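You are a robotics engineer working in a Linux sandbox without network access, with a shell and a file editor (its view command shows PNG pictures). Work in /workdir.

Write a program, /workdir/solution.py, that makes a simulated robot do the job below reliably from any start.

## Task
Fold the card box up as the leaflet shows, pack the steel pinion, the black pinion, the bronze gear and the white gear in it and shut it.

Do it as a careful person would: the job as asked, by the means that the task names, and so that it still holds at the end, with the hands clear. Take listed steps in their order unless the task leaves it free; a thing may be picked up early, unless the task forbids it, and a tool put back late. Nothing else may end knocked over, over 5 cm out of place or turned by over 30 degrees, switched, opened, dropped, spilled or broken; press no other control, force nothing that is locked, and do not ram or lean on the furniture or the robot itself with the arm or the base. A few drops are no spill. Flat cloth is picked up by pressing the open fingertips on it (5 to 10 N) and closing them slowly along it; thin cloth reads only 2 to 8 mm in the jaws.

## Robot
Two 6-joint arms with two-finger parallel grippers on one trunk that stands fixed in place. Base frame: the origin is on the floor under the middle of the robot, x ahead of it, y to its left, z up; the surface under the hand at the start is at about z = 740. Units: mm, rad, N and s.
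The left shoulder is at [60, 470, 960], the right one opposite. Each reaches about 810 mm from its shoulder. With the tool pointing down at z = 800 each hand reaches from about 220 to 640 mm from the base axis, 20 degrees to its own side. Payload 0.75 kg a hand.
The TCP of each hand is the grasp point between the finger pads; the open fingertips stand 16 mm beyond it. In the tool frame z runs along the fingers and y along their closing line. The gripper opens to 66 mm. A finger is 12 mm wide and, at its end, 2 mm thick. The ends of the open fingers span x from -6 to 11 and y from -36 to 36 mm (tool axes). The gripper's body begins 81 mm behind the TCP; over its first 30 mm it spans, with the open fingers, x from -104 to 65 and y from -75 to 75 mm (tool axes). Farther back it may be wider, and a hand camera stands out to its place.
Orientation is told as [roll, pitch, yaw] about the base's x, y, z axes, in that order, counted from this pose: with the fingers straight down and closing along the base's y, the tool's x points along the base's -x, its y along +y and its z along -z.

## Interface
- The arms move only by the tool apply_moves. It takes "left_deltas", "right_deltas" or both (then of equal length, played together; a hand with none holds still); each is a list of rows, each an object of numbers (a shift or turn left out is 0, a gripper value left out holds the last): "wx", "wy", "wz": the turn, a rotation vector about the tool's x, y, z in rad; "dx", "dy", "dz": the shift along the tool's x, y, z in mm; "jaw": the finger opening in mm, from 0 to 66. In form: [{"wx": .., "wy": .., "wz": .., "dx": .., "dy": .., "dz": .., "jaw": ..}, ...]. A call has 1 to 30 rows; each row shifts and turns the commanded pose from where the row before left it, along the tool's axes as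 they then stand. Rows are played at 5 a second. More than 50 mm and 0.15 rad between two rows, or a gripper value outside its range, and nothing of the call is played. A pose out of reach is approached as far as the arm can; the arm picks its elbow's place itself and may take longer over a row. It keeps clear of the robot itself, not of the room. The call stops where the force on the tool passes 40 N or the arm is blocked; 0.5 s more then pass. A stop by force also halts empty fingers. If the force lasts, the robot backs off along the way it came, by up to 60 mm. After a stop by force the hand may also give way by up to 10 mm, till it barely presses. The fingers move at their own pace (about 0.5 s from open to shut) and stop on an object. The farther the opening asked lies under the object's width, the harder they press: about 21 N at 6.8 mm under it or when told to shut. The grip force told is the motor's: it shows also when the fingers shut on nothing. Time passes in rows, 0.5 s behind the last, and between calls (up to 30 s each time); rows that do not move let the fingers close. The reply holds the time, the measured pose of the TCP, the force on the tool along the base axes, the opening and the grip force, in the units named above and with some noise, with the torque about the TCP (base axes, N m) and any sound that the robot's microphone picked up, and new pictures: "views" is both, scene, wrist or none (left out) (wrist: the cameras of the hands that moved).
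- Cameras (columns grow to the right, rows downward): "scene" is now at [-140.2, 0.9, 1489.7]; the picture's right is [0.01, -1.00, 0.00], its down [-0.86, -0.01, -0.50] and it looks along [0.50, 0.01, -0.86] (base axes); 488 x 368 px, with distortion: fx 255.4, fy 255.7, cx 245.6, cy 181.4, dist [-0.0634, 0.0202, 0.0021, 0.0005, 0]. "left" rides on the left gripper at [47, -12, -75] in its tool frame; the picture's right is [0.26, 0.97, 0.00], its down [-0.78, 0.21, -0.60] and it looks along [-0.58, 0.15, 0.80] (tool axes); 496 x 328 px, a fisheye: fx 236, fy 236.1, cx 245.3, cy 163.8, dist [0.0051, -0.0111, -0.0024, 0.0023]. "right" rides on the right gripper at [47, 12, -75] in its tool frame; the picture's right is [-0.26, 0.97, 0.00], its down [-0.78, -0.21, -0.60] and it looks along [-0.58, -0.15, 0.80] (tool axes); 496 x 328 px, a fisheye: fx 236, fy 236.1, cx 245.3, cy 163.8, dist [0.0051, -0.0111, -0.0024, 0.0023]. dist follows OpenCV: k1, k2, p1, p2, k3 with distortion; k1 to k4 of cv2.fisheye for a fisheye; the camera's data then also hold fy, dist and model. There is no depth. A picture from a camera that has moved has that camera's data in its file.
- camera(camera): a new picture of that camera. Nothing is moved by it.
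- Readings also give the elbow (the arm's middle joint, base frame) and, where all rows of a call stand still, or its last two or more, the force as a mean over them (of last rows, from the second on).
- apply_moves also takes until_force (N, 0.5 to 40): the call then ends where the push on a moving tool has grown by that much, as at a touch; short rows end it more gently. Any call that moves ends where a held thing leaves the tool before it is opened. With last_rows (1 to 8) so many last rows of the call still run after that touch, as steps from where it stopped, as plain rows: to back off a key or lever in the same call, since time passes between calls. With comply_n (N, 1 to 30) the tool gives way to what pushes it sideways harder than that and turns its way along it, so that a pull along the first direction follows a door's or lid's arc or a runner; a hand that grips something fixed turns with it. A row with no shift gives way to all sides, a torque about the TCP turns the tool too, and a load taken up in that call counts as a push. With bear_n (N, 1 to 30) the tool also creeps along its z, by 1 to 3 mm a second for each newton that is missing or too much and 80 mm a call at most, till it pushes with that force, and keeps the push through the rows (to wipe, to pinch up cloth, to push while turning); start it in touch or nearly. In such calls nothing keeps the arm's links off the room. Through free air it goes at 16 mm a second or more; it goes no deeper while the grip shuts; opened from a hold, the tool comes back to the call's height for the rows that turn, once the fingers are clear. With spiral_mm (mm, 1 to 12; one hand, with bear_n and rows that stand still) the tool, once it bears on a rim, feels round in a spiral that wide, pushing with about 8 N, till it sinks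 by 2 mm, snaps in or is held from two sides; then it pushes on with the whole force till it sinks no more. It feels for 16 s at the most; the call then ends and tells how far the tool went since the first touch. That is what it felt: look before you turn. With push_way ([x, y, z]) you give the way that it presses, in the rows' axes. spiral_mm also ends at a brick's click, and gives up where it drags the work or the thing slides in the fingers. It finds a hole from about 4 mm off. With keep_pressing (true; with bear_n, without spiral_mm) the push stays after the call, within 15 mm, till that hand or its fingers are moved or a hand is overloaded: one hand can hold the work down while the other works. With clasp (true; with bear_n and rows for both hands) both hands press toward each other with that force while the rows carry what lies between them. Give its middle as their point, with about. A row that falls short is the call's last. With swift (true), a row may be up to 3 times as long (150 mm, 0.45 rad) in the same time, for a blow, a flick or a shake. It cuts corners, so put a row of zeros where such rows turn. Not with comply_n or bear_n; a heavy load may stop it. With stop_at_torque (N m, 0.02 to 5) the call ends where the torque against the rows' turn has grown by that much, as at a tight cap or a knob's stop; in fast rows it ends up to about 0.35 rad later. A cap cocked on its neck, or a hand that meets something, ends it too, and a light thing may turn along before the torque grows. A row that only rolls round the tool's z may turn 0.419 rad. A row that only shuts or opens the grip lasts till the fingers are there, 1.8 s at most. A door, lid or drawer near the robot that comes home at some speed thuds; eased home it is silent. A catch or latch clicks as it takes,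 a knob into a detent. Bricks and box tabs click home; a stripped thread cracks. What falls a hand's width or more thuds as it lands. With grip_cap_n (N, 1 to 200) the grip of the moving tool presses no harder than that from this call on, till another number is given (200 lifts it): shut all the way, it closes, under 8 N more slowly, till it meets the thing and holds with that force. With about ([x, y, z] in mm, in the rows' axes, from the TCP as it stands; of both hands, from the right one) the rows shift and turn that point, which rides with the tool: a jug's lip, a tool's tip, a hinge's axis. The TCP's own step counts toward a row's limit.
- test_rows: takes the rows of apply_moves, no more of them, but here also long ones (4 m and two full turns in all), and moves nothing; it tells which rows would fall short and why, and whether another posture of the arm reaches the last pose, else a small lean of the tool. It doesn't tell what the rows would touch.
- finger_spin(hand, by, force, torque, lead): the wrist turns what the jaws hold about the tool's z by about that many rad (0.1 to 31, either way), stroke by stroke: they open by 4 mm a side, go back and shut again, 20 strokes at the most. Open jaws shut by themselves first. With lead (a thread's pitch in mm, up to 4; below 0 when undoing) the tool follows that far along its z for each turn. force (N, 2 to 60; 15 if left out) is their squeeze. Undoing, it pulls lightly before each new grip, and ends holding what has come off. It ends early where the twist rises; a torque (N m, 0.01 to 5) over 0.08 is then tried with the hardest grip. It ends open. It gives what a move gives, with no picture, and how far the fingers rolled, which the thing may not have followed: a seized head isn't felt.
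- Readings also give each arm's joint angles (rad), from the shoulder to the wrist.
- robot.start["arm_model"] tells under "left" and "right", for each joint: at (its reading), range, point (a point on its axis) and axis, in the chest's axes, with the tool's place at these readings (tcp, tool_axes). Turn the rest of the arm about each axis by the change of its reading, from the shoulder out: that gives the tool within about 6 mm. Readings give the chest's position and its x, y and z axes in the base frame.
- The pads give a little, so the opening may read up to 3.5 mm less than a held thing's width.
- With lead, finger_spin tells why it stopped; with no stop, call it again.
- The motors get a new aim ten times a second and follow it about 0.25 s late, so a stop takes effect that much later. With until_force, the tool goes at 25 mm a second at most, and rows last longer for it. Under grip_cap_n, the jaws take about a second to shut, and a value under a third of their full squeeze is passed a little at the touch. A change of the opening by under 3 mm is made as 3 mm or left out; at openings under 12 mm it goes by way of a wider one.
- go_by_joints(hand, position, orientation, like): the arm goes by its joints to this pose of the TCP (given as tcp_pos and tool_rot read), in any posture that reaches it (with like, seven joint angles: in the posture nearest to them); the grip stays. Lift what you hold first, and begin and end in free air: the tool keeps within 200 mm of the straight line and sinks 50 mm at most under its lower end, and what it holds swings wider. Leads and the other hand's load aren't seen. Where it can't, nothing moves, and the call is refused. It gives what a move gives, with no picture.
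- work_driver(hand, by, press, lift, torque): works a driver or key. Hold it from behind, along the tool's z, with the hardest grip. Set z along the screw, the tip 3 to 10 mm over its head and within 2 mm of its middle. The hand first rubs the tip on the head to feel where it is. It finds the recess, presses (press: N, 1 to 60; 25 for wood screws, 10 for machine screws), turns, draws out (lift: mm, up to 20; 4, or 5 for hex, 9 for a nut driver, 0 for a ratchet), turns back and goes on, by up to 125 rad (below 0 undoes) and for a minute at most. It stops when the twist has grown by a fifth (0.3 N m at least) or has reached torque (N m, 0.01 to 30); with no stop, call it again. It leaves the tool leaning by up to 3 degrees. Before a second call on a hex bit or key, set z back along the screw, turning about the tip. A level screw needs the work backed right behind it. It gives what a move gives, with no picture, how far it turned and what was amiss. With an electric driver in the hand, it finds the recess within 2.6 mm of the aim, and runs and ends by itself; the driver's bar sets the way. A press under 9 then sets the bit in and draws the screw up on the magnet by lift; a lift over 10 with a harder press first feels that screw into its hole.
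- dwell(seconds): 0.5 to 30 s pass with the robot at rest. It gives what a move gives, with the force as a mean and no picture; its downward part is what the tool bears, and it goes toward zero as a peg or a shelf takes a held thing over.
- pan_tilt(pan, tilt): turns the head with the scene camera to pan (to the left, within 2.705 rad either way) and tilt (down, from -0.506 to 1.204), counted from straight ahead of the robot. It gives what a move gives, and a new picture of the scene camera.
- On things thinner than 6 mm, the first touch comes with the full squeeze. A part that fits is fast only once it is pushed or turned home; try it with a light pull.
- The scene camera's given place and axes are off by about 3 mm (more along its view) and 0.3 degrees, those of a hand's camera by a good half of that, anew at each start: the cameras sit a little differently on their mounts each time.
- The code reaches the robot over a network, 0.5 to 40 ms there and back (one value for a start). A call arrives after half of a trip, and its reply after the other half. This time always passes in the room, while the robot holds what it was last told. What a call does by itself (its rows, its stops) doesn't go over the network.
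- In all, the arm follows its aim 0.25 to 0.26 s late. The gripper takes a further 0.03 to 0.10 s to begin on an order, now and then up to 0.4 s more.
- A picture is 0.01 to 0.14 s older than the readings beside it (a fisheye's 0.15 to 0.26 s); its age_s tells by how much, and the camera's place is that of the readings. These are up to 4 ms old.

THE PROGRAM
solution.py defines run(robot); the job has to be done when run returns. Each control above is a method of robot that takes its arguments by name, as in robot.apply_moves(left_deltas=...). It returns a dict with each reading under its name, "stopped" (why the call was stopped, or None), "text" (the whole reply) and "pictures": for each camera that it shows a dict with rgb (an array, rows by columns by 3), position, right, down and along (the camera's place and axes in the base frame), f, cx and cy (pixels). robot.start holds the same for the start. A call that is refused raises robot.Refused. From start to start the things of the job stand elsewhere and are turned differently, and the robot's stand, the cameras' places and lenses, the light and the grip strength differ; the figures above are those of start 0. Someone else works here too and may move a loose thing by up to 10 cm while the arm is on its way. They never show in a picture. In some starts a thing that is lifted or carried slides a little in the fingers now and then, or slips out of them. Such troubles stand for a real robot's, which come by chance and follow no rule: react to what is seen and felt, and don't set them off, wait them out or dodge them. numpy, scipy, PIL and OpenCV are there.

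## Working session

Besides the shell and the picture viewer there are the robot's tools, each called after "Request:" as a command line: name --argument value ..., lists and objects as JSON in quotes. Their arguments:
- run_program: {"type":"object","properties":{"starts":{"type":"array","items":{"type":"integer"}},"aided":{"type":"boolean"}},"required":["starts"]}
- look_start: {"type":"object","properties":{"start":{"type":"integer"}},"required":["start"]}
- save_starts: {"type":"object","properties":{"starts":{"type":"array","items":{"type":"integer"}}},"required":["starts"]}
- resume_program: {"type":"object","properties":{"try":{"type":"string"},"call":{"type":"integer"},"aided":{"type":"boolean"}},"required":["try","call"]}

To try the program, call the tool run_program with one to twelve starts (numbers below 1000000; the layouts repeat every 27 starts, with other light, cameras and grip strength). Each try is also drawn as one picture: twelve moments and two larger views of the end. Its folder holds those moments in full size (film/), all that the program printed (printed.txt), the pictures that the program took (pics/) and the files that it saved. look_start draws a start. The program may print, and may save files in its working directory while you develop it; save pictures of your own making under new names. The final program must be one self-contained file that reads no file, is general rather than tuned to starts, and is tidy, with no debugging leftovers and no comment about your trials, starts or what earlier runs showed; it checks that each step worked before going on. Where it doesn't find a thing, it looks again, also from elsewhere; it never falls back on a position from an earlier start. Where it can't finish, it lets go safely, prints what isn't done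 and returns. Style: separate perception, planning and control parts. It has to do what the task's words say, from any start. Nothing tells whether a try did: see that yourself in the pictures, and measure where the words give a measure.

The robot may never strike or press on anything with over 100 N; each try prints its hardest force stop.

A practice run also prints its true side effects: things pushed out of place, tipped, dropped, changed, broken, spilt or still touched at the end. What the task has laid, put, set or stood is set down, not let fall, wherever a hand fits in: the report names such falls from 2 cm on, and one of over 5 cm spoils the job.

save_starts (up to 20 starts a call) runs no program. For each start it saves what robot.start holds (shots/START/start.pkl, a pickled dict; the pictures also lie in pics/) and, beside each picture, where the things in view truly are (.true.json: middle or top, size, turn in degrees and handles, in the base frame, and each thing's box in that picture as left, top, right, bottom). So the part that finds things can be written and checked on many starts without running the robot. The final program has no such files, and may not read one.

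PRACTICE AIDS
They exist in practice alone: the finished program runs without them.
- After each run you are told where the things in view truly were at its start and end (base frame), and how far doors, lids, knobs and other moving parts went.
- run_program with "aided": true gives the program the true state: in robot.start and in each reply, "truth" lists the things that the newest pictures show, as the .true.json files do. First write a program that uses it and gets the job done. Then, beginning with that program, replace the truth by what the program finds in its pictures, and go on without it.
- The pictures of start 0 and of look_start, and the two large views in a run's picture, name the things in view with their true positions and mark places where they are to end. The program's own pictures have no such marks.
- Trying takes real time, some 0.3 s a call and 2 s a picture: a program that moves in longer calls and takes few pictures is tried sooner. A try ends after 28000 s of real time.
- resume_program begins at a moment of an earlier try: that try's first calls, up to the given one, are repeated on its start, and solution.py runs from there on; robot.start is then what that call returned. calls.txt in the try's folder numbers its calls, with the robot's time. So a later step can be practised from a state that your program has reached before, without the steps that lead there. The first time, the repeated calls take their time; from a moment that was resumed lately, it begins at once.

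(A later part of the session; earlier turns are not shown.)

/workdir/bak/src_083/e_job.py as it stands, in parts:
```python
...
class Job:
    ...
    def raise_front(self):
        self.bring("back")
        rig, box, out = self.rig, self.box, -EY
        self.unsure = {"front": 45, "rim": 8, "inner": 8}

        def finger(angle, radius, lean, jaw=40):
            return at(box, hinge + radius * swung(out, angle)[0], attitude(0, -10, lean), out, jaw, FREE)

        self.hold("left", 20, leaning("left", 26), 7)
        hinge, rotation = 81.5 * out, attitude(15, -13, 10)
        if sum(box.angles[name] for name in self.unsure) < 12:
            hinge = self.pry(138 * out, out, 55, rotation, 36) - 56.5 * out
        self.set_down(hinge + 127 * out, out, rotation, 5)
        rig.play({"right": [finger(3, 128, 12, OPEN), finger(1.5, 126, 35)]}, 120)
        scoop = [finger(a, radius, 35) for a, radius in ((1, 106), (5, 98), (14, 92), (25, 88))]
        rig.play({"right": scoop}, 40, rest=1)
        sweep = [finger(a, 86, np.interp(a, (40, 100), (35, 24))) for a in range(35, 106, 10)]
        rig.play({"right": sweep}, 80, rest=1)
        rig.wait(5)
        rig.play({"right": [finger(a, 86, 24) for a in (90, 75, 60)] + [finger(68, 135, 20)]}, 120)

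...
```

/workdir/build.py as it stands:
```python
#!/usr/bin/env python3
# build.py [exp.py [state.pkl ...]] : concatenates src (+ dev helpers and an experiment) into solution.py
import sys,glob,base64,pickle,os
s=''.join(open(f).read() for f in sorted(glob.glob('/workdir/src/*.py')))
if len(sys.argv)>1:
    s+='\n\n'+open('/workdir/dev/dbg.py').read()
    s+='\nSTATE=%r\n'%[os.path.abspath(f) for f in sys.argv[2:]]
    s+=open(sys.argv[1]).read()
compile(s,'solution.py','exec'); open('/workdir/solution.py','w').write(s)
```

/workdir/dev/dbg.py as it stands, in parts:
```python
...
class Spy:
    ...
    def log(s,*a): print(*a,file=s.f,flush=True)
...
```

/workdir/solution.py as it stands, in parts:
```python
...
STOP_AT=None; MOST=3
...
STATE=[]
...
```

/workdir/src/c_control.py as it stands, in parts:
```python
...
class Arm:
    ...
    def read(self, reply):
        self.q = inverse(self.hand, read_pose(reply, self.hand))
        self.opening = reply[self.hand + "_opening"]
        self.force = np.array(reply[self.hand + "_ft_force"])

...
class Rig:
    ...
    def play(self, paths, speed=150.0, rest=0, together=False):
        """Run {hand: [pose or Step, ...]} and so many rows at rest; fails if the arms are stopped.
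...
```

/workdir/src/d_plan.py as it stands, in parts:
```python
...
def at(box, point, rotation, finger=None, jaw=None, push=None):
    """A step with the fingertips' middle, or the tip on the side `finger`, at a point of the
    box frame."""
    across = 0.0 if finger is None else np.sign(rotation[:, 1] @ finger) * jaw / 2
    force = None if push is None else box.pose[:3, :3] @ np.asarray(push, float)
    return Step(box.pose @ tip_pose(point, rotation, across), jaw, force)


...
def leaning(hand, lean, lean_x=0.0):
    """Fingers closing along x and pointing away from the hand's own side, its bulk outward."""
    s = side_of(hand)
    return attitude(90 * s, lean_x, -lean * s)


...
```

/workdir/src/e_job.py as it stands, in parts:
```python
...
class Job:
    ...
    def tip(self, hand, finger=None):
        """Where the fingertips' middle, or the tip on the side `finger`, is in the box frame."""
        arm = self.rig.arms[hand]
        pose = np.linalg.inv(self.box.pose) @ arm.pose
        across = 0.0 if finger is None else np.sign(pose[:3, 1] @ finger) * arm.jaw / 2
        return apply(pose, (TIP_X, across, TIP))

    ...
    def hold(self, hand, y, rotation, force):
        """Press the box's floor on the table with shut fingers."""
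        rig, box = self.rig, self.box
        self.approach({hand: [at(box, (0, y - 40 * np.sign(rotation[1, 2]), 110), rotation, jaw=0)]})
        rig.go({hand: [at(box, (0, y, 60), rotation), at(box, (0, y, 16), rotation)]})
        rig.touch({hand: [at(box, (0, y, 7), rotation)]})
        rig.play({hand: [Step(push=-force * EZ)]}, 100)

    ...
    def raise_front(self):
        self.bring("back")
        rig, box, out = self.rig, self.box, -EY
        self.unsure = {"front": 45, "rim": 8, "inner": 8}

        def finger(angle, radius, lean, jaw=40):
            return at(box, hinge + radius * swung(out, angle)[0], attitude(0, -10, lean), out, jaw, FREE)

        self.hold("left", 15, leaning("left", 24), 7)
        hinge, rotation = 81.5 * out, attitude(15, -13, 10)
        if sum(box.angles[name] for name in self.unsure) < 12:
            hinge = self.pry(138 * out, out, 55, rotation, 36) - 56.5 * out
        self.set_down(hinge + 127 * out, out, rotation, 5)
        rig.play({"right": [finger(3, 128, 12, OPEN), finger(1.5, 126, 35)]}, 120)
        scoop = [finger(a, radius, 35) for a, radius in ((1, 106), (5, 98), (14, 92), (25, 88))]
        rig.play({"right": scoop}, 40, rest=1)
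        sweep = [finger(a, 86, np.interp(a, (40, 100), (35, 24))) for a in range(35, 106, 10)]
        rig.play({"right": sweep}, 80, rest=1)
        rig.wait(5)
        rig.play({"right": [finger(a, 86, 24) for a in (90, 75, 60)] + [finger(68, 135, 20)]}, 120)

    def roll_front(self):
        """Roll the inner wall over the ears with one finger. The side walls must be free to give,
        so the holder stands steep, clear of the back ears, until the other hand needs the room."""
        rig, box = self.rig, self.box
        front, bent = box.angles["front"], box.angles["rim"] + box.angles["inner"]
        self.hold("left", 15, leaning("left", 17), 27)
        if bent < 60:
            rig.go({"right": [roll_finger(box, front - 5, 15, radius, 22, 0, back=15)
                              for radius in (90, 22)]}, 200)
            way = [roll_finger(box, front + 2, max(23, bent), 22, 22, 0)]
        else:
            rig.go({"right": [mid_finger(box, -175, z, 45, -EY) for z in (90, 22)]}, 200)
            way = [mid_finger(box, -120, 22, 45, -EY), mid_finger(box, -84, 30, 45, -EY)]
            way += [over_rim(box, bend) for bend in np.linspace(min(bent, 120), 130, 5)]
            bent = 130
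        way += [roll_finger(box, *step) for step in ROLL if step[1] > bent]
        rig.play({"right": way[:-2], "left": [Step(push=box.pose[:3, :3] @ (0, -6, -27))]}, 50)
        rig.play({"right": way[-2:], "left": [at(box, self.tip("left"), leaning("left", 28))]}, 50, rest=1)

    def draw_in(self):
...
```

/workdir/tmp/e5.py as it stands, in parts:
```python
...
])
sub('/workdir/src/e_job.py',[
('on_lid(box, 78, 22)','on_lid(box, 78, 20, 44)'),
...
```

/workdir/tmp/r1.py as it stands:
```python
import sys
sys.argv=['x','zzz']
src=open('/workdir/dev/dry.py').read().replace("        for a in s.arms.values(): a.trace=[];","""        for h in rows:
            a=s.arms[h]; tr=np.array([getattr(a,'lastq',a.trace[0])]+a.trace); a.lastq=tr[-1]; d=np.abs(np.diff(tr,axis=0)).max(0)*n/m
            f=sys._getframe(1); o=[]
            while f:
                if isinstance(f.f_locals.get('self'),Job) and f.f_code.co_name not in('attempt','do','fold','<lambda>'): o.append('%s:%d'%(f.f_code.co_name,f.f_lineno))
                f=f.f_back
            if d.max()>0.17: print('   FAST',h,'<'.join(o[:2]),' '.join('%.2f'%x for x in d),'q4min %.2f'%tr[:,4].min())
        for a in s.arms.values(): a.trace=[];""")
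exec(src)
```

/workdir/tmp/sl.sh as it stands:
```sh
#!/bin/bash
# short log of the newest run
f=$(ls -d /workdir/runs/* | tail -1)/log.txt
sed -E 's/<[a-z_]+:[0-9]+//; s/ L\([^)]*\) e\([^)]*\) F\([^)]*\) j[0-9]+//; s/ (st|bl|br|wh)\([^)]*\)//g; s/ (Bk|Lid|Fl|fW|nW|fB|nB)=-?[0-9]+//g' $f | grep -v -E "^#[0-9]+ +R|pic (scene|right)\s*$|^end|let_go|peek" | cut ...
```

```bash
cd /workdir && python3 - <<'E'
p='src/e_job.py'; s=open(p).read()
s=s.replace('''        rig.play({"right": way[-2:], "left": [at(box, self.tip("left"), leaning("left", 28))]}, 50, rest=1)
''','''        aside = at(box, self.tip("left"), leaning("left", 28))
        rig.play({"right": way[-2:], "left": [aside, aside]}, 50, rest=1, together=True)
''')
s=s.replace('''self.hold("left", 15, leaning("left", 24), 7)''','''self.hold("left", 20, leaning("left", 26), 7)''')
open(p,'w').write(s)
E
python3 dev/dry.py 'front wall' | grep -A12 -E "front wall" | grep -E "hands|lB|wall"; diff -r src bak/src_083; cat dev/dbg.py | head -80; grep -n "" runs/084_start1054/calls.txt | sed -n 384,412p | cut -c1-100;  grep -n "" runs/084_start1046/calls.txt | sed -n 368,396p | cut -c1-100
```

```text
raising the front wall t 468 calls 185
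   hold:1291<raise_front:1618  | lB:fB=7 lB:nB=7
   hold:1292<raise_front:1618  | lt:floor=2 lB:fB=0 lB:nB=0
   hold:1293<raise_front:1618  | lt:floor=2 lB:fB=0 lB:nB=0
   pry:1510<raise_front:1621  | lt:floor=2 lB:fB=4 lB:nB=4
   pry:1513<raise_front:1621  | rt:In=2 lt:floor=2 lB:fB=9 lB:nB=9
   pry:1525<raise_front:1621  | lt:floor=2 lB:fB=9 lB:nB=9
   raise_front:1627 hands 20 | 
   let_go:1303  | lt:floor=2 lB:fB=9 lB:nB=9
locking the front wall t 532 calls 219
   roll_front:1649<lock_front:1664 hands 24 | rt:Rim=0 rB:Rim=0 rt:In=2 rB:In=0 lt:floor=2 lB:fB=1 lB:nB=1 rB:Fr=3 rt:Fr=0
   draw_in:1656<lock_front:1668 hands 21 | rt:Fr=0 rB:Fr=3 rt:Rim=0 rB:Rim=0 rB:In=0 lt:floor=2 lB:fB=1 lB:nB=1 rt:In=2
   draw_in:1657<lock_front:1668 hands 23 | rB:Rim=0 rt:In=1 rB:In=0 rt:Rim=0 rt:Fr=0 rB:Fr=2
   let_go:1303  | lt:floor=2 lB:fB=1 lB:nB=1
raising the back wall t 589 calls 239
diff -r src/e_job.py bak/src_083/e_job.py
505,506c505
<         """Roll the inner wall over the ears with one finger. The side walls must be free to give,
<         so the holder stands steep, clear of the back ears, until the other hand needs the room."""
---
>         """Roll the inner wall over the ears with one finger."""
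509d507
<         self.hold("left", 15, leaning("left", 17), 27)
520,522c518
<         rig.play({"right": way[:-2], "left": [Step(push=box.pose[:3, :3] @ (0, -6, -27))]}, 50)
<         aside = at(box, self.tip("left"), leaning("left", 28))
<         rig.play({"right": way[-2:], "left": [aside, aside]}, 50, rest=1, together=True)
---
>         rig.play({"right": way, "left": [Step(push=box.pose[:3, :3] @ (0, -6, -27))]}, 50, rest=1)
535a532
>         self.hold("left", 20, leaning("left", 26), 27)
539d535
<             self.hold("left", 15, leaning("left", 28), 27)
# ---- dev helpers
import pickle, json, os, time, sys, traceback
np.set_printoptions(precision=1, suppress=True, linewidth=200)
TRUE_NAMES={'front':'front wall','rim':'wall top','inner':'inner wall','back':'back wall','lid':'lid','flap':'lid flap','far side':'right side','near side':'left side','far wing':'right lid wing','near wing':'left lid wing','far back ear':'right back ear','near back ear':'left back ear','far front ear':'right front ear','near front ear':'left front ear'}
SHORT={'front':'Fr','rim':'Rim','inner':'In','back':'Bk','lid':'Lid','flap':'Fl','far side':'fS','near side':'nS','far wing':'fW','near wing':'nW','far back ear':'fB','near back ear':'nB','far front ear':'fF','near front ear':'nF'}
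GEARS=('steel pinion','black pinion','bronze gear','white gear')
DRY=False
def ints(v): return '('+','.join('%.0f'%x for x in v).replace('-0,','0,').replace('-0)','0)')+')'
class Spy:
    """counts calls, keeps the truth, writes log.txt"""
    def __init__(s, robot, n=0):
        s.r=robot; s.n=n; s.start=robot.start; s.Refused=robot.Refused; s.truth={}; s.fresh=set(); s.note(robot.start); s.job=None
        s.f=open('log.txt','w'); s.last={}; s.pics=0; s.joints=[]; s.gauge=np.eye(4)
    def log(s,*a): print(*a,file=s.f,flush=True)
    def note(s, r):
        s.t=r.get('t',getattr(s,'t',0))
        if 'truth' in r:
            s.fresh=set()
            for t in r['truth']: s.truth[t['name']]=t; s.fresh.add(t['name'])
    def where(s):
        f=sys._getframe(2); o=[]
        while f:
            if isinstance(f.f_locals.get('self'),Job) and f.f_code.co_name not in('attempt','do','fold','<lambda>'): o.append('%s:%d'%(f.f_code.co_name,f.f_lineno))
            f=f.f_back
        return '<'.join(o[:2])
    def true_box(s):
        return s.gauge@table_frame(*s.place())
    def __getattr__(s, name):
        f=getattr(s.r,name)
        def g(**k):
            w=s.where(); r=f(**k); s.n+=1; s.note(r); job=s.job
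            extra=[l for l in r['text'].split('\n') if not l.startswith(('t:','left_','right_','chest','head','truth','stops so far','left joints allow','right joints allow'))] if name!='camera' else []
            if name=='camera': s.pics+=1; name_='pic %s'%k['camera']
            else: name_=name if name!='apply_moves' else ''
            o='#%d %s %s'%(s.n,w,name_)
            P=s.true_box() if 'card box' in s.truth else job.box.pose if job.box is not None else np.eye(4)
            for h in HANDS:
                a=job.rig.arms[h]
                if h+'_deltas' in k or (name=='dwell' and a.pose[2,3]<TABLE+160):
                    q=inverse(h,read_pose(r,h)); inv=np.linalg.inv(P); t=apply(inv@forward(h,q,a.flaws),(TIP_X,0,TIP)); g=apply(inv@a.target,(TIP_X,0,TIP))
                    o+=' %s%s e%s F%s j%.0f'%(h[0].upper(),ints(t),ints(t-g),ints(r[h+'_ft_force']),r[h+'_opening'])
                    s.joints.append(dict(n=s.n,hand=h,name=name,where=w,q=q,before=a.q.copy(),cmd=inverse(h,a.aim),goal=a.goal.copy(),lead=a.lead.copy(),bias=a.bias.copy(),push=a.push.copy(),rows=len(k.get(h+'_deltas',[])),force=r[h+'_ft_force']))
            print(o,s.changes(),' | '.join(extra)[:130],file=s.f,flush=True)
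            return r
        return g
    def angles(s):
        return {k:s.truth['card box '+v]['now'] for k,v in TRUE_NAMES.items() if 'card box '+v in s.truth}
    def place(s):
        t=s.truth['card box']; c=np.array(t['centre'][:2]); yaw=np.radians(t['yaw'])
        A=[(0,0)];B=[c]
        for n,p in (('front wall',(0,-81.5)),('back wall',(0,81.5)),('left side',(-81.5,0)),('right side',(81.5,0))):
            if 'card box '+n in s.fresh: A.append(p); B.append(s.truth['card box '+n]['pivot'][:2])
        if len(A)>2:
            A=np.array(A,float);B=np.array(B,float);a,b=A-A.mean(0),B-B.mean(0); yaw=np.arctan2((a[:,0]*b[:,1]-a[:,1]*b[:,0]).sum(),(a*b).sum())
            c=B.mean(0)-turn(EZ*yaw)[:2,:2]@A.mean(0)
        return vec(*c,yaw)
    def state(s):
        if 'card box' not in s.truth: return {}
        t=s.truth['card box']; p=s.place()
        o={'box':(p[0],p[1],np.degrees(p[2]),t.get('tilt',0))}
        o.update({SHORT[k]:(v,) for k,v in s.angles().items()})
        o.update({g[:2]:(*s.truth[g]['centre'],s.truth[g].get('tilt',0)) for g in GEARS if g in s.truth})
        return o
    def changes(s):
        o=[]
        for k,v in s.state().items():
            if k not in s.last or np.abs(np.subtract(v,s.last[k])).max()>=1.5: s.last[k]=v; o.append(k+(ints(v) if len(v)>1 else '=%.0f'%v))
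        return ' '.join(o)
class Traced(Job):
    def __init__(s,robot):
        super().__init__(robot); robot.job=s; s.spy=robot; s.counts={}
    def save(s,name):
        d={k:v for k,v in s.__dict__.items() if k not in('rig','spy','scene','box','counts')}
        pickle.dump(dict(n=s.spy.n,job=d,box=(s.box.place,s.box.angles),arms={h:dict(a.__dict__) for h,a in s.rig.arms.items()},
            rig={k:v for k,v in s.rig.__dict__.items() if k not in('robot','arms','reply') and not callable(v)},truth=s.spy.truth,gauge=s.spy.gauge),open('state_%03d.pkl'%s.spy.n,'wb'))
        s.spy.log('== %d t%.0f %s'%(s.spy.n,s.spy.t,name))
    def load(s,st):
        s.__dict__.update(st['job']); s.box=Box(*st['box']); s.rig.__dict__.update(st['rig']); s.spy.truth={**st['truth'],**s.spy.truth}; s.spy.gauge=st['gauge']
        for h,a in s.rig.arms.items(): a.anchored=True; a.__dict__.update(st['arms'][h])
        [s.__dict__.setdefault(k,v) for k,v in (('packed',[]),('tried',[]),('pressed',True))]
384:384 695.7 s apply_moves
385:385 700.0 s apply_moves
386:386 701.4 s apply_moves
387:387 705.9 s apply_moves
388:388 705.9 s camera
389:389 711.2 s apply_moves
390:390 711.2 s camera
391:391 712.5 s apply_moves
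392:392 713.6 s apply_moves
393:393 714.8 s apply_moves
394:394 717.6 s apply_moves
395:395 722.8 s apply_moves
396:396 727.5 s apply_moves
397:397 730.1 s apply_moves
398:398 735.0 s apply_moves
399:399 736.1 s apply_moves
400:400 737.5 s apply_moves
401:401 738.8 s apply_moves
402:402 740.1 s apply_moves
403:403 741.4 s apply_moves
404:404 746.1 s apply_moves
405:405 747.5 s apply_moves
406:406 752.0 s apply_moves
407:407 752.0 s camera
408:408 757.9 s apply_moves
409:409 757.9 s camera
410:410 762.2 s apply_moves
411:411 768.0 s apply_moves
412:412 768.0 s camera
368:368 677.3 s apply_moves
369:369 678.6 s apply_moves
370:370 683.2 s apply_moves
371:371 683.2 s camera
372:372 688.5 s apply_moves
373:373 688.5 s camera
374:374 690.0 s apply_moves
375:375 691.1 s apply_moves
376:376 692.2 s apply_moves
377:377 695.0 s apply_moves
378:378 700.2 s apply_moves
379:379 705.0 s apply_moves
380:380 707.5 s apply_moves
381:381 712.5 s apply_moves
382:382 713.6 s apply_moves
383:383 715.0 s apply_moves
384:384 716.3 s apply_moves
385:385 717.6 s apply_moves
386:386 719.0 s apply_moves
387:387 723.7 s apply_moves
388:388 725.1 s apply_moves
389:389 729.6 s apply_moves
390:390 729.6 s camera
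391:391 735.5 s apply_moves
392:392 735.6 s camera
393:393 739.9 s apply_moves
394:394 745.8 s apply_moves
395:395 745.8 s camera
396:396 747.2 s apply_moves
```

```bash
cd /workdir && cat tmp/sidestat.py | head -30; cat dev/full.py; sed -n 80,130p dev/dbg.py; python3 - <<'E'
import glob,re
for f in sorted(glob.glob('/workdir/runs/0[78][26]_*/log.txt'))[:20]:
    cur={}; out=[]
    for l in open(f):
        for k,v in re.findall(r'\b(nS|fS|nB|fB|nF|fF)=(-?\d+)',l): cur[k]=int(v)
        if l.startswith('==') and ('front wall' in l): out.append(l.split(None,3)[3].strip()[:5]+' '+' '.join('%d'%cur.get(k,0) for k in('nS','fS','nB','fB')))
    print(f.split('/')[-2],' | '.join(out))
E
```

```text
import glob,re,sys
for d in sorted(sum((glob.glob('/workdir/runs/'+p) for p in sys.argv[1:]),[])):
    try: L=open(d+'/log.txt').read().split('\n')
    except: continue
    st={}; out=[]
    for l in L:
        for kk,v in re.findall(r'\b(Fr|Rim|In|fS|nS|fF|nF)=(-?\d+)',l if l.startswith('#') else ''): st[kk]=int(v)
        if l.startswith('==') and any(w in l for w in ('far side','front ears','back ears','raising the front','locking')): out.append('%d/%d'%(st.get('nS',0),st.get('fS',0)))
    if out: print(d.split('/')[-1].replace('_start','_'),' '.join(out[:5]))

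        [s.__dict__.setdefault(k,v) for k,v in (('packed',[]),('tried',[]),('pressed',True))]
    def attempt(s,name,action,done,*a,**k):
        def traced():
            s.save(name); s.counts[name]=s.counts.get(name,0)+1
            if name==STOP_AT or s.counts[name]>(MOST+5 if 'gears' in name else MOST): raise KeyboardInterrupt
            try: action()
            except Failure as e: s.spy.log('!! ',e); raise
        super().attempt(name,traced,done,*a,**k)
    def look(s,unsure=None):
        before=s.box; shots=[]; pic=s.rig.picture; err=None
        s.rig.picture=lambda *a,**k:(shots.append(pic(*a,**k)),seen.update({n:s.spy.truth[n] for n in s.spy.fresh}),shots[-1])[2]; seen={}
        try: super().look(unsure)
        except Hopeless as e: err=e
        finally: del s.rig.picture
        true=s.spy.angles(); fresh={k:v for k,v in true.items() if 'card box '+TRUE_NAMES[k] in seen}; b=s.box; o='   LOOK (%.0f,%.0f,%.1f)'%(*b.place[:2],np.degrees(b.place[2])); place=None
        if true:
            if (s.spy.gauge==np.eye(4)).all(): s.spy.gauge=b.pose@np.linalg.inv(table_frame(*s.spy.place())); o+=' gauge%s'%ints(10*(b.place-s.spy.place())*(1,1,57))
            T=s.spy.true_box(); place=vec(*T[:2,3],np.arctan2(T[1,0],T[0,0])); d=b.place-place; o+=' err(%.1f,%.1f,%.1f)'%(*d[:2],np.degrees(d[2]))
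        s.spy.log(o,' '.join('%s=%.0f%s'%(SHORT[k],v,'[%+.0f%s]'%(v-true[k],'' if k in fresh else '?') if k in true and abs(v-true[k])>3 else '') for k,v in b.angles.items() if abs(v)>0.5 or abs(true.get(k,0))>3),err or '')
        gears={g:apply(s.spy.gauge,s.spy.truth[g]['centre']) for g in GEARS if g in s.spy.truth}
        pickle.dump(dict(views=[{k:v for k,v in x.__dict__.items() if k in('pose','focal','centre','dist','fisheye','rgb','name','q','given')} for x in shots],gains=s.rig.gains,before=(before.place,before.angles),unsure=unsure,place=place,true=true,fresh=list(fresh),gears=gears,doing=s.doing),open('look_%03d.pkl'%s.spy.n,'wb'))
        if USE_TRUTH: s.box=Box(place if np.abs(d*(1,1,100)).max()>3 else b.place,{**before.angles,**(unsure or {}),**fresh})
        elif err: raise err
USE_TRUTH=False
STOP_AT=None; MOST=3
def script(job):
    if STATE: job.look(); job.fold(); job.pack(); job.close()
    else: job.do()
def run(robot):
    st=min([pickle.load(open(f,'rb')) for f in STATE],key=lambda st:sum(np.abs(st['arms'][h]['q']-inverse(h,read_pose(robot.start,h))).sum() for h in HANDS)) if STATE else None
    spy=Spy(robot,st['n'] if st else 0); job=Traced(spy); t0=time.time()
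    if st: job.load(st)
    try: script(job); print('DONE')
    except KeyboardInterrupt: print('stopped at',job.doing)
    except (Failure,Hopeless,robot.Refused) as e: print('Not done:',job.doing,e); job.give_up()
    except Exception: print(traceback.format_exc()[-500:].replace('^',''))
    spy.log('end'); pickle.dump(spy.joints,open('joints.pkl','wb'))
    try: job.save('end')
    except Exception as e: print('no end state',repr(e)[:80])
    print('calls',spy.n,'pics',spy.pics,'t %.0f real %.0f'%(spy.t,time.time()-t0),{k.split(' ',1)[1]:v for k,v in job.counts.items() if v>1})

def hand_cloud(jaw):
    P=[]
    def box(x0,x1,y0,y1,z0,z1,s=8):
        g=[np.linspace(a,b,max(2,int(abs(b-a)/s)+1)) for a,b in((x0,x1),(y0,y1),(z0,z1))]
        G=np.stack(np.meshgrid(*g,indexing='ij'),-1); m=np.zeros(G.shape[:3],bool); m[[0,-1]]=1; m[:,[0,-1]]=1; m[:,:,[0,-1]]=1; P.append(G[m])
    for z in np.linspace(16,-75,24):
        x0=np.interp(-z,[-16,52],[0,-30]); x1=np.interp(-z,[-16,52],[9,28]); yi=np.interp(-z,[-16,55],[0,5]); yo=np.interp(-z,[-16,30,55],[2,21,25])
        for s in (1,-1): box(x0,x1,s*(jaw/2+yi),s*(jaw/2+yo),z,z,6)
    box(-30,20,-76,76,-75,-125); box(-104,-45,-25,25,-88,-132); box(38,62,-25,25,-71,-92); box(-35,35,-35,35,-125,-230); box(-70,-30,-20,20,-110,-140)
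    return np.vstack(P)
072_start1002 raisi 90 89 87 89 | locki 90 89 87 89
072_start1003 raisi 89 88 87 87 | locki 89 87 87 87
072_start1005 raisi 90 90 87 89 | locki 90 88 87 89
072_start1010 raisi 84 87 88 88 | locki 84 87 88 88
076_start1007 raisi 90 87 87 88 | locki 90 86 87 88
076_start1016 raisi 90 88 88 88 | locki 90 86 88 88
076_start1019 raisi 91 89 87 89 | locki 91 90 87 89
076_start30 raisi 92 88 88 87 | locki 92 88 88 87
082_start1001 raisi 91 90 87 88 | locki 91 90 87 88 | locki 91 92 87 88
082_start1006 raisi 90 88 87 88 | locki 90 87 87 88 | locki 90 91 87 88
082_start1007 raisi 90 89 87 88 | locki 90 89 87 88 | locki 90 92 87 88
082_start1010 raisi 86 88 87 87 | locki 86 88 87 87 | locki 86 92 87 87
082_start1016 raisi 90 90 87 89 | locki 90 89 87 89 | locki 90 91 87 89
082_start1017 raisi 90 90 87 89 | locki 90 88 87 88 | locki 90 92 87 88
082_start1019 raisi 90 89 87 88 | locki 90 89 87 88 | locki 91 91 87 88
082_start1033 raisi 86 89 87 87 | locki 86 89 87 87 | locki 86 92 87 87
086_start1054 locki 90 89 87 87
```

```bash
cd /workdir && ./build.py dev/r1.py
```

```text
(no output)
```

Request:
resume_program --try "084_start1054" --call 388 --aided true

```text
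start 1054: the program ran to its end; ended at 768 s after 29 calls; force stops 0; side effects: none; picture: runs/093_start1054/film.png
truly, at the start (base frame, mm): card box middle [321.0, 70.0, 741.0], turned 18.0 degrees; steel pinion middle [481.0, 185.0, 749.0], turned -8.0 degrees; card box inside top [321.0, 72.0, 743.0], turned 18.0 degrees; black pinion middle [557.0, 154.0, 749.0], turned 122.0 degrees; bronze gear middle [533.0, 44.0, 749.0], turned -7.0 degrees; white gear middle [500.0, -116.0, 749.0], turned 119.0 degrees; card box inner wall middle [372.0, -90.0, 741.0], turned to -0.0 degrees (shut 90.0, open 0.0); card box wall top middle [363.0, -62.0, 741.0], turned to -0.0 degrees (shut 90.0, open 0.0); card box front wall middle [354.0, -33.0, 741.0], turned to -0.0 degrees (shut 90.0, open 0.0); card box left front ear middle [251.0, -65.0, 741.0], turned to -0.0 degrees (shut 90.0, open 0.0); card box right back ear middle [392.0, 205.0, 741.0], turned to 0.0 degrees (shut 90.0, open 0.0); card box back wall middle [288.0, 173.0, 741.0], turned to -0.0 degrees (shut 90.0, open 0.0); card box right front ear middle [457.0, 0.0, 741.0], turned to -0.0 degrees (shut 90.0, open 0.0); card box right side middle [424.0, 103.0, 741.0], turned to -0.0 degrees (shut 90.0, open 0.0); card box right lid wing middle [349.0, 304.0, 741.0], turned to 0.0 degrees (shut 90.0, open 0.0); card box left side middle [218.0, 37.0, 741.0], turned to -0.0 degrees (shut 90.0, open 0.0)
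truly, at the end (base frame, mm): card box middle [376.0, 30.0, 741.0], turned 0.0 degrees; steel pinion middle [556.0, 457.0, 749.0], turned -8.0 degrees; card box inside top [376.0, 32.0, 743.0], turned 0.0 degrees; black pinion middle [537.0, 383.0, 749.0], turned 131.0 degrees; bronze gear middle [477.0, 443.0, 749.0], turned -7.0 degrees; white gear middle [558.0, -466.0, 749.0], turned 118.0 degrees; card box lid flap middle [373.0, 339.0, 742.0], turned to 0.2 degrees (shut 90.0, open 0.0); card box left lid wing middle [277.0, 244.0, 742.0], turned to 0.3 degrees (shut 90.0, open 0.0); card box lid middle [374.0, 241.0, 742.0], turned to -0.1 degrees (shut 90.0, open 0.0); card box right lid wing middle [472.0, 245.0, 742.0], turned to 0.2 degrees (shut 90.0, open 0.0); card box back wall middle [375.0, 138.0, 742.0], turned to 0.0 degrees (shut 90.0, open 0.0); card box left back ear middle [323.0, 109.0, 768.0], turned to 86.7 degrees (shut 90.0, open 0.0)
truly, parts that move: card box inner wall turns from 90 (shut) to 0 (open) degrees: -0 at the start, -0 to 106.4 on the way, 92.6 at the end; card box wall top turns from 90 (shut) to 0 (open) degrees: -0 at the start, -0 to 86.7 on the way, 86.6 at the end; card box front wall turns from 90 (shut) to 0 (open) degrees: -0 at the start, -0 to 90.3 on the way, 89.5 at the end; card box left front ear turns from 90 (shut) to 0 (open) degrees: -0 at the start, -0 to -0 on the way, -0 at the end; card box right back ear turns from 90 (shut) to 0 (open) degrees: 0 at the start, 0 to 85.6 on the way, 85.5 at the end; card box back wall turns from 90 (shut) to 0 (open) degrees: -0 at the start, -0 to 0.2 on the way, 0 at the end; card box right front ear turns from 90 (shut) to 0 (open) degrees: -0 at the start,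 -0 to 89.8 on the way, 89.6 at the end; card box right side turns from 90 (shut) to 0 (open) degrees: -0 at the start, -0 to 89.1 on the way, 89.1 at the end
stopped at raising the back wall
calls 29 pics 4 t 768 real 52 {}
```

```bash
cd /workdir && tmp/sl.sh
```

```text
/workdir/runs/084_start1054 {'left': array([  4.,   1.,  -8., -27.,   2.,  31.]), 'right': array([ -3.,  -2.,  -2.,  30., -58.,  52.])} {'le
#1  go_by_joints box(376,29,0,0) In=23 
#2  go_by_joints  
   LOOK (379,34,0.4) gauge(28,46,4) err(0.0,0.0,0.0) Fr=48 Rim=19 In=7[-16] fS=89 fF=86 nS=90 nF=87 
{'inner': 23.0, 'back': -0.0, 'lid': 0.0, 'flap': 0.2, 'far wing': 0.2, 'near wing': 0.3, 'near back ear': 86.7}
== 4 t708 locking the front wall
#5 approach:1269  Fr=50 Rim=1 fS=89 nS=84 fF=87 
#7 hold:1291   
#8 hold:1292   
#9 hold:1293   
#10 roll_front:1638  R(-5,-184,40) e(-4,-3,-1) F(-7,-5,3) j66  
#11 roll_front:1647  R(-1,-89,19) e(0,-3,-3) F(-7,-7,8) j66 Fr=88 Rim=85 In=62 nS=89 fF=90 
#12 roll_front:1649  R(-1,-81,10) e(0,-2,-2) F(-9,-10,5) j66  
#13 draw_in:1656  R(-2,-103,12) e(-2,-1,-1) F(-10,-13,3) j66 Fr=90 Rim=72 In=106 
#14 draw_in:1657  R(-2,-83,106) e(-2,-1,-3) F(10,11,-4) j66  
#15 lock_front:1669  R(0,-79,64) e(0,0,-2) F(3,3,4) j20  
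#16 lock_front:1669  R(-2,-80,64) e(-2,-1,-2) F(12,13,-4) j20  
#17 lock_front:1669  R(-1,-79,66) e(-2,-1,0) F(2,1,-4) j20  
#18 lock_front:1670  R(-1,-80,58) e(-1,-1,-2) F(-2,-3,6) j20 Rim=77 In=102 
#19 lock_front:1672  R(-1,-79,57) e(0,1,-0) F(6,9,16) j20 Rim=81 In=98 heard: click, click
#20 lock_front:1672  R(-1,-79,57) e(0,1,-1) F(6,6,19) j20 Rim=83 In=96 
#21 lock_front:1672  R(-1,-79,57) e(0,1,-1) F(6,8,22) j20 Rim=86 In=93 
   LOOK (380,34,0.7) err(0.9,-0.4,0.3) Fr=88 Rim=89 In=90 fS=91 fF=86[-4?] nS=90 nF=87 
== 29 t768 raising the back wall
== 29 t768 end
```

Request:
resume_program --try "084_start1046" --call 371 --aided true

```text
start 1046: the program ran to its end; ended at 744 s after 28 calls; force stops 0; side effects: none; picture: runs/094_start1046/film.png
truly, at the start (base frame, mm): card box middle [339.0, -81.0, 741.0], turned 1.0 degrees; steel pinion middle [497.0, 199.0, 749.0], turned 14.0 degrees; card box inside top [339.0, -79.0, 743.0], turned 1.0 degrees; black pinion middle [498.0, 93.0, 749.0], turned -64.0 degrees; bronze gear middle [505.0, -22.0, 749.0], turned -8.0 degrees; white gear middle [534.0, -116.0, 749.0], turned -58.0 degrees; card box lid middle [336.0, 131.0, 741.0], turned to 0.0 degrees (shut 90.0, open 0.0); card box lid flap middle [334.0, 229.0, 741.0], turned to 0.0 degrees (shut 90.0, open 0.0); card box right lid wing middle [433.0, 136.0, 741.0], turned to 0.0 degrees (shut 90.0, open 0.0); card box left lid wing middle [238.0, 132.0, 741.0], turned to 0.0 degrees (shut 90.0, open 0.0); card box back wall middle [337.0, 28.0, 741.0], turned to -0.0 degrees (shut 90.0, open 0.0); card box front wall middle [341.0, -189.0, 741.0], turned to -0.0 degrees (shut 90.0, open 0.0); card box right back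 ear middle [445.0, 29.0, 741.0], turned to 0.0 degrees (shut 90.0, open 0.0); card box left side middle [231.0, -82.0, 741.0], turned to -0.0 degrees (shut 90.0, open 0.0); card box wall top middle [341.0, -219.0, 741.0], turned to -0.0 degrees (shut 90.0, open 0.0); card box right side middle [447.0, -79.0, 741.0], turned to -0.0 degrees (shut 90.0, open 0.0)
truly, at the end (base frame, mm): card box middle [379.0, 35.0, 742.0], turned 0.0 degrees; steel pinion middle [554.0, 462.0, 749.0], turned 14.0 degrees; card box inside top [379.0, 37.0, 743.0], turned 0.0 degrees; black pinion middle [578.0, 384.0, 749.0], turned -64.0 degrees; bronze gear middle [511.0, -394.0, 749.0], turned -7.0 degrees; white gear middle [561.0, -464.0, 749.0], turned -60.0 degrees; card box lid flap middle [380.0, 345.0, 742.0], turned to 0.2 degrees (shut 90.0, open 0.0); card box left lid wing middle [282.0, 250.0, 742.0], turned to 0.1 degrees (shut 90.0, open 0.0); card box lid middle [379.0, 247.0, 741.0], turned to 0.0 degrees (shut 90.0, open 0.0); card box right lid wing middle [477.0, 250.0, 742.0], turned to 0.1 degrees (shut 90.0, open 0.0); card box back wall middle [379.0, 144.0, 741.0], turned to -0.0 degrees (shut 90.0, open 0.0); card box left back ear middle [327.0, 115.0, 768.0], turned to 87.0 degrees (shut 90.0, open 0.0)
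truly, parts that move: card box lid turns from 90 (shut) to 0 (open) degrees: 0 at the start, -0.2 to 0 on the way, 0 at the end; card box lid flap turns from 90 (shut) to 0 (open) degrees: 0 at the start, 0 to 0.2 on the way, 0.2 at the end; card box right lid wing turns from 90 (shut) to 0 (open) degrees: 0 at the start, 0 to 0.2 on the way, 0.1 at the end; card box left lid wing turns from 90 (shut) to 0 (open) degrees: 0 at the start, 0 to 0.1 on the way, 0.1 at the end; card box back wall turns from 90 (shut) to 0 (open) degrees: -0 at the start, -0 to 0.2 on the way, -0 at the end; card box front wall turns from 90 (shut) to 0 (open) degrees: -0 at the start, -0 to 90.3 on the way, 89.5 at the end; card box right back ear turns from 90 (shut) to 0 (open) degrees: 0 at the start, 0 to 86.3 on the way, 86.2 at the end; card box left side turns from 90 (shut) to 0 (open) degrees: -0 at the start, -0 to 90 on the way, 90 at the end
stopped at raising the back wall
calls 28 pics 4 t 744 real 45 {}
```

```bash
cd /workdir && tmp/sl.sh; ./build.py; cp solution.py bak/solution_095.py; rm -rf bak/src_095; cp -r src bak/src_095
```

```text
/workdir/runs/084_start1046 {'left': array([-19.,   4.,  -1.,  58., -15.,  -7.]), 'right': array([ -4.,  -3.,   0.,  11.,   2., -57.])} {'le
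#1  go_by_joints box(379,36,0,0) In=19 
#2  go_by_joints  
   LOOK (380,36,-0.2) gauge(14,-2,-2) err(0.0,0.0,0.0) Fr=50 Rim=2 In=18 fS=87 fF=86 nS=90 nF=87 
{'inner': 18.7, 'back': 0.1, 'lid': -0.1, 'flap': 0.2, 'far wing': 0.2, 'near wing': 0.1, 'near back ear': 87.1}
== 4 t685 locking the front wall
#5 approach:1269  Fr=51 Rim=1 fS=84 nS=84 fF=86 
#7 hold:1291   
#8 hold:1292   
#9 hold:1293   
#10 roll_front:1638  R(-1,-179,43) e(-2,-1,0) F(-8,-6,4) j66  
#11 roll_front:1647  R(0,-88,19) e(-1,-3,-3) F(-6,-7,7) j66 Fr=89 Rim=96 In=48 fS=90 nS=90 fF=90 
#12 roll_front:1649  R(0,-79,10) e(-1,-2,-2) F(-9,-10,4) j66  
#13 draw_in:1656  R(0,-101,12) e(-1,-1,-1) F(-10,-14,2) j66 Rim=81 In=98 heard: click, click
#14 draw_in:1657  R(0,-81,107) e(0,0,-2) F(10,11,-3) j66  
#15 lock_front:1669  R(-1,-79,65) e(-2,-1,-1) F(2,1,4) j20  
#16 lock_front:1669  R(1,-78,65) e(0,0,-1) F(-12,-14,0) j20  
#17 lock_front:1670  R(1,-78,57) e(0,0,-3) F(8,11,13) j19 Rim=84 In=95 
#18 lock_front:1672  R(1,-78,57) e(0,0,-0) F(0,1,14) j20 Rim=87 In=93 
#19 lock_front:1672  R(1,-77,57) e(0,0,-1) F(3,5,18) j19 Rim=91 In=88 
#20 lock_front:1672  R(1,-78,56) e(0,0,-1) F(-9,-10,22) j19 Rim=93 In=86 
   LOOK (380,36,-0.3) err(-0.2,0.7,-0.1) Fr=89 Rim=90[-3] In=90[+4] fS=90 fF=84[-6?] nS=90 nF=87 
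== 28 t744 raising the back wall
== 28 t744 end
```

```bash
cd /workdir && python3 tmp/sidestat.py '06[5-9]_*' '07*' '08*' | column -c 200 | head -60; cat tmp/lockstat.py | head -30
```

```text
import glob,re,sys
for d in sorted(sum((glob.glob('/workdir/runs/'+p) for p in sys.argv[1:]),[])):
    try: L=open(d+'/log.txt').read().split('\n')
    except: continue
    st={}; out=[]; on=False
    for l in L:
        for kk,v in re.findall(r'\b(Fr|Rim|In|fS|nS|fF|nF)=(-?\d+)',l if l.startswith('#') else ''): st[kk]=int(v)
        if l.startswith('==') : 
            on='locking' in l
            if on: out.append('| S%d/%d F%d/%d'%(st.get('nS',0),st.get('fS',0),st.get('nF',0),st.get('fF',0))); k=0
        if on and l.startswith('#'):
            m=re.search(r'R\((-?\d+),(-?\d+),(-?\d+)\) e\S+ F\((\S+)\)',l)
            w=l.split()[1].split(':')[0]
            if w in('roll_front','lock_front'):
                k+=1
                if k in(2,3): out.append('%d/%d/%d y%s z%s'%(st['Fr'],st['Rim'],st['In'],m[2],m[3]) if m else '-')
                if 'click' in l: out.append('click@%d'%k)
                if k==9: out.append('-> %d/%d/%d z%s'%(st['Fr'],st['Rim'],st['In'],m[3]) if m else '-')
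    if out: print(d.split('/')[-1],' '.join(out))bash: column: command not found
Exception ignored on flushing sys.stdout:
BrokenPipeError: [Errno 32] Broken pipe
```

```bash
cd /workdir && python3 tmp/sidestat.py '06[5-9]_*' '07*' '08[0-3]*' | awk '{printf "%s %s %s %s %s | ", $1,$2,$3,$4,$5; if(NR%4==0) print ""}'
```

```text
065_0 94/0 94/88 91/88 89/88 | 065_115 92/0 92/94 91/90 89/89 | 065_144 93/0 93/89 90/89 90/89 | 065_172 92/0 92/89 90/89 89/89 | 
065_201 94/0 94/92 90/91 88/89 | 065_229 93/0 93/90 93/87 89/85 | 065_258 92/0 92/90 90/90 89/88 | 065_286 94/0 94/92 91/90 90/90 | 
065_29 93/0 93/89 92/89 87/87 | 065_314 93/0 93/91 91/90 91/90 | 065_58 92/0 92/90 90/89 90/89 | 065_87 94/0 94/90 92/88 89/87 | 
066_11 92/0 92/91 90/89 90/89 | 066_115 94/0 94/93 89/90 89/88 | 066_18 93/0 93/91 91/91 88/89 | 066_19 92/0 92/89 90/89 90/88 | 
066_21 92/0 92/91 91/89 91/89 | 066_22 93/0 93/90 92/88 85/88 | 066_229 94/0 94/86 92/88 86/86 | 066_23 93/0 93/94 90/90 92/88 | 
066_25 91/0 91/94 90/89 92/89 | 066_26 91/0 91/91 91/90 91/90 | 066_286 92/0 92/94 90/90 90/88 | 066_8 92/0 92/91 91/89 91/89 | 
067_172 93/0 93/91 91/88 88/88 | 067_22 91/0 91/91 89/88 89/89 | 067_229 92/0 92/93 92/88 92/88 | 067_30 92/0 92/91 90/91 92/89 | 
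067_32 92/0 92/89 90/89 90/87 | 067_41 92/0 92/90 90/88 87/88 | 067_47 93/0 93/92 88/90 90/88 | 067_51 92/0 92/93 90/89 88/89 | 
067_55 92/0 92/91 88/91 90/88 | 067_63 91/0 91/91 90/90 90/90 | 067_77 93/0 93/92 89/90 88/88 | 067_8 93/0 93/89 91/89 89/89 | 
069_335 91/0 91/93 91/91 91/90 | 069_336 92/0 92/94 89/90 90/89 | 069_337 91/0 91/92 91/89 87/89 | 069_338 92/0 92/90 90/90 89/88 | 
069_339 91/0 91/92 92/90 92/90 | 069_340 93/0 93/91 90/90 90/90 | 069_341 93/0 93/93 90/90 89/90 | 069_342 93/0 93/93 89/90 89/90 | 
069_343 93/0 93/93 90/90 90/88 | 069_344 93/0 93/93 89/90 89/88 | 069_345 92/0 92/90 90/90 90/87 | 069_63 91/0 91/93 91/90 91/90 | 
070_340 94/0 94/89 89/89 89/89 | 070_341 93/0 93/90 90/90 87/90 | 070_345 93/0 93/94 91/90 91/89 | 070_346 94/0 94/94 90/90 90/88 | 
070_347 92/0 92/92 88/90 90/90 | 070_348 93/0 93/93 91/89 88/89 | 072_1002 93/0 93/92 88/89 88/89 | 072_1003 93/0 93/89 89/88 89/88 | 
072_1005 93/0 93/92 89/89 91/89 | 072_1010 93/0 93/92 87/88 83/86 | 076_1007 90/0 90/90 90/90 90/88 | 076_1016 92/0 92/89 90/89 90/88 | 
076_1019 92/0 92/90 90/90 92/88 | 076_30 92/0 92/94 91/91 91/87 | 078_1016 93/0 93/92 90/90 90/88 | 078_1033 92/0 92/90 92/90 86/88 | 
081_1033 90/90    | 082_1001 92/0 92/94 90/90 90/90 | 082_1006 92/0 92/89 90/89 90/87 | 082_1007 94/0 94/94 91/89 91/89 | 
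082_1010 93/0 93/91 91/89 85/87 | 082_1016 92/0 92/93 90/90 90/90 | 082_1017 92/0 92/93 91/90 91/90 | 082_1019 93/0 93/93 91/89 91/88 | 
082_1033 94/0 94/93 90/89 85/88 | 
```

```bash
cd /workdir && python3 dev/dry.py 'back ears' | grep -A30 -E "back ears" | grep -E "hands|rB|ears"; for r in 072_start1010 082_start1033 082_start1010; do echo $r; awk '/^==.*back ears/{on=1} /^==.*raising the front/{on=0} on' runs/$r/log.txt | grep -E "nS=|fS=" | sed -E 's/<[a-z_]+:[0-9]+//; s/ (st|bl|br|wh)\([^)]*\)//g' | cut -c1-200; done
```

```text
folding the back ears in t 363 calls 142
   drag:1338<bring:1316  | lt:Lid=2 rt:Fr=2 rt:Rim=3 rB:fF=0 rt:fF=0 rt:floor=2 rB:nF=8 lt:Fl=2
   drag:1339<bring:1316  | lt:Lid=4 lt:Fl=2 rt:floor=2 rB:fF=0 rB:nF=8
   hold:1291<fold_ears:1594  | rB:fF=0 rB:nF=0
   hold:1292<fold_ears:1594  | rt:floor=2 rB:fF=0 rB:nF=0
   hold:1293<fold_ears:1594  | rt:floor=2 rB:fF=0 rB:nF=0
   fold_ears:1603  | lt:nB=0
   twist:1583<fold_ears:1604 hands 18 | 
   twist:1583<fold_ears:1604 hands 18 | 
   twist:1586<fold_ears:1604 hands 19 | 
   twist:1586<fold_ears:1604 hands 25 | 
   twist:1586<fold_ears:1604 hands 21 | 
   fold_ears:1603  | lt:fB=0
   twist:1583<fold_ears:1604 hands 23 | 
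   twist:1583<fold_ears:1604  | lt:fS=4
   twist:1586<fold_ears:1604 hands 24 | 
   let_go:1303  | rt:floor=2 rB:fF=0 rB:nF=0
072_start1010
   LOOK (375,36,-0.0) err(1.1,0.0,-0.2) fS=90 fB=-33 fF=84 nS=88 nB=-37 nF=87 
#301 hold:1249  R(-3,-43,8) e(-6,-5,1) F(-5,-5,11) j0 box(371,35,0,0) nS=92 nF=80 
#307 twist:1526  L(-55,41,27) e(-7,-3,-4) F(-1,2,-4) j3 box(368,33,-2,0) Fr=1 Bk=-0 nS=80 nB=138 nF=74 
#311 twist:1529  L(-47,47,26) e(-4,-1,-5) F(6,-14,-7) j2 nS=83 nB=128 
#319 fold_ears:1546  L(76,131,28) e(-1,5,-4) F(14,-11,-6) j20 fS=90 fB=-1 
#321 twist:1526  L(49,36,31) e(-9,-12,-1) F(-17,7,-2) j3 fS=85 fB=139 
#326 twist:1529  L(35,52,31) e(-13,-8,-1) F(6,-15,-3) j2 fS=86 fB=118 
   LOOK (369,34,-2.4) err(0.4,0.2,-0.6) fS=87 fB=88 fF=84 nS=84 nB=88[+3] nF=87[+12] 
082_start1033
   LOOK (377,38,0.5) err(0.5,-0.8,-0.8) fS=91 fB=-38 fF=84 nS=90 nB=-38 nF=87 
#318 hold:1292  R(-1,-40,8) e(-3,-1,1) F(0,-4,12) j0 nS=92 nF=84 
#325 twist:1583  L(-55,40,30) e(-6,-5,-1) F(-4,7,-1) j2 Bk=0 nS=83 nB=140 fF=84 nF=78 
#329 twist:1586  L(-48,46,30) e(-5,-3,-2) F(6,-14,-7) j2 nS=85 nB=130 
#340 twist:1583  L(55,37,30) e(-6,-5,-2) F(-12,6,1) j2 fS=88 fB=145 
   LOOK (374,37,0.3) err(0.0,-0.5,-0.0) fS=89 fB=87 fF=83 nS=86 nB=87 nF=87[+9] 
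082_start1010
   LOOK (378,37,0.7) err(0.7,0.2,-0.5) fS=90 fB=-32 fF=84 nS=91 nB=-36 nF=87 
#306 twist:1583  L(-55,42,27) e(-5,-5,-4) F(2,-3,-2) j3 box(374,33,1,0) fS=90 nS=84 nB=140 nF=80 
#311 twist:1586  L(-42,57,27) e(-4,-3,-4) F(8,-17,-8) j2 nS=85 nB=115 
#320 twist:1583  L(50,39,27) e(-7,-6,-5) F(-13,10,-1) j2 fS=87 fB=138 
   LOOK (375,35,0.9) err(0.7,-0.5,-0.3) fS=88 fB=87 fF=84 nS=86 nB=87 nF=87[+7] 
```

```bash
cd /workdir && printf "STOP_AT='raising the back wall'\n" > dev/tofront.py && ./build.py dev/tofront.py && python3 -c "
exec(open('solution.py').read()); print(STOP_AT, STATE)"
```

```text
raising the back wall []
```

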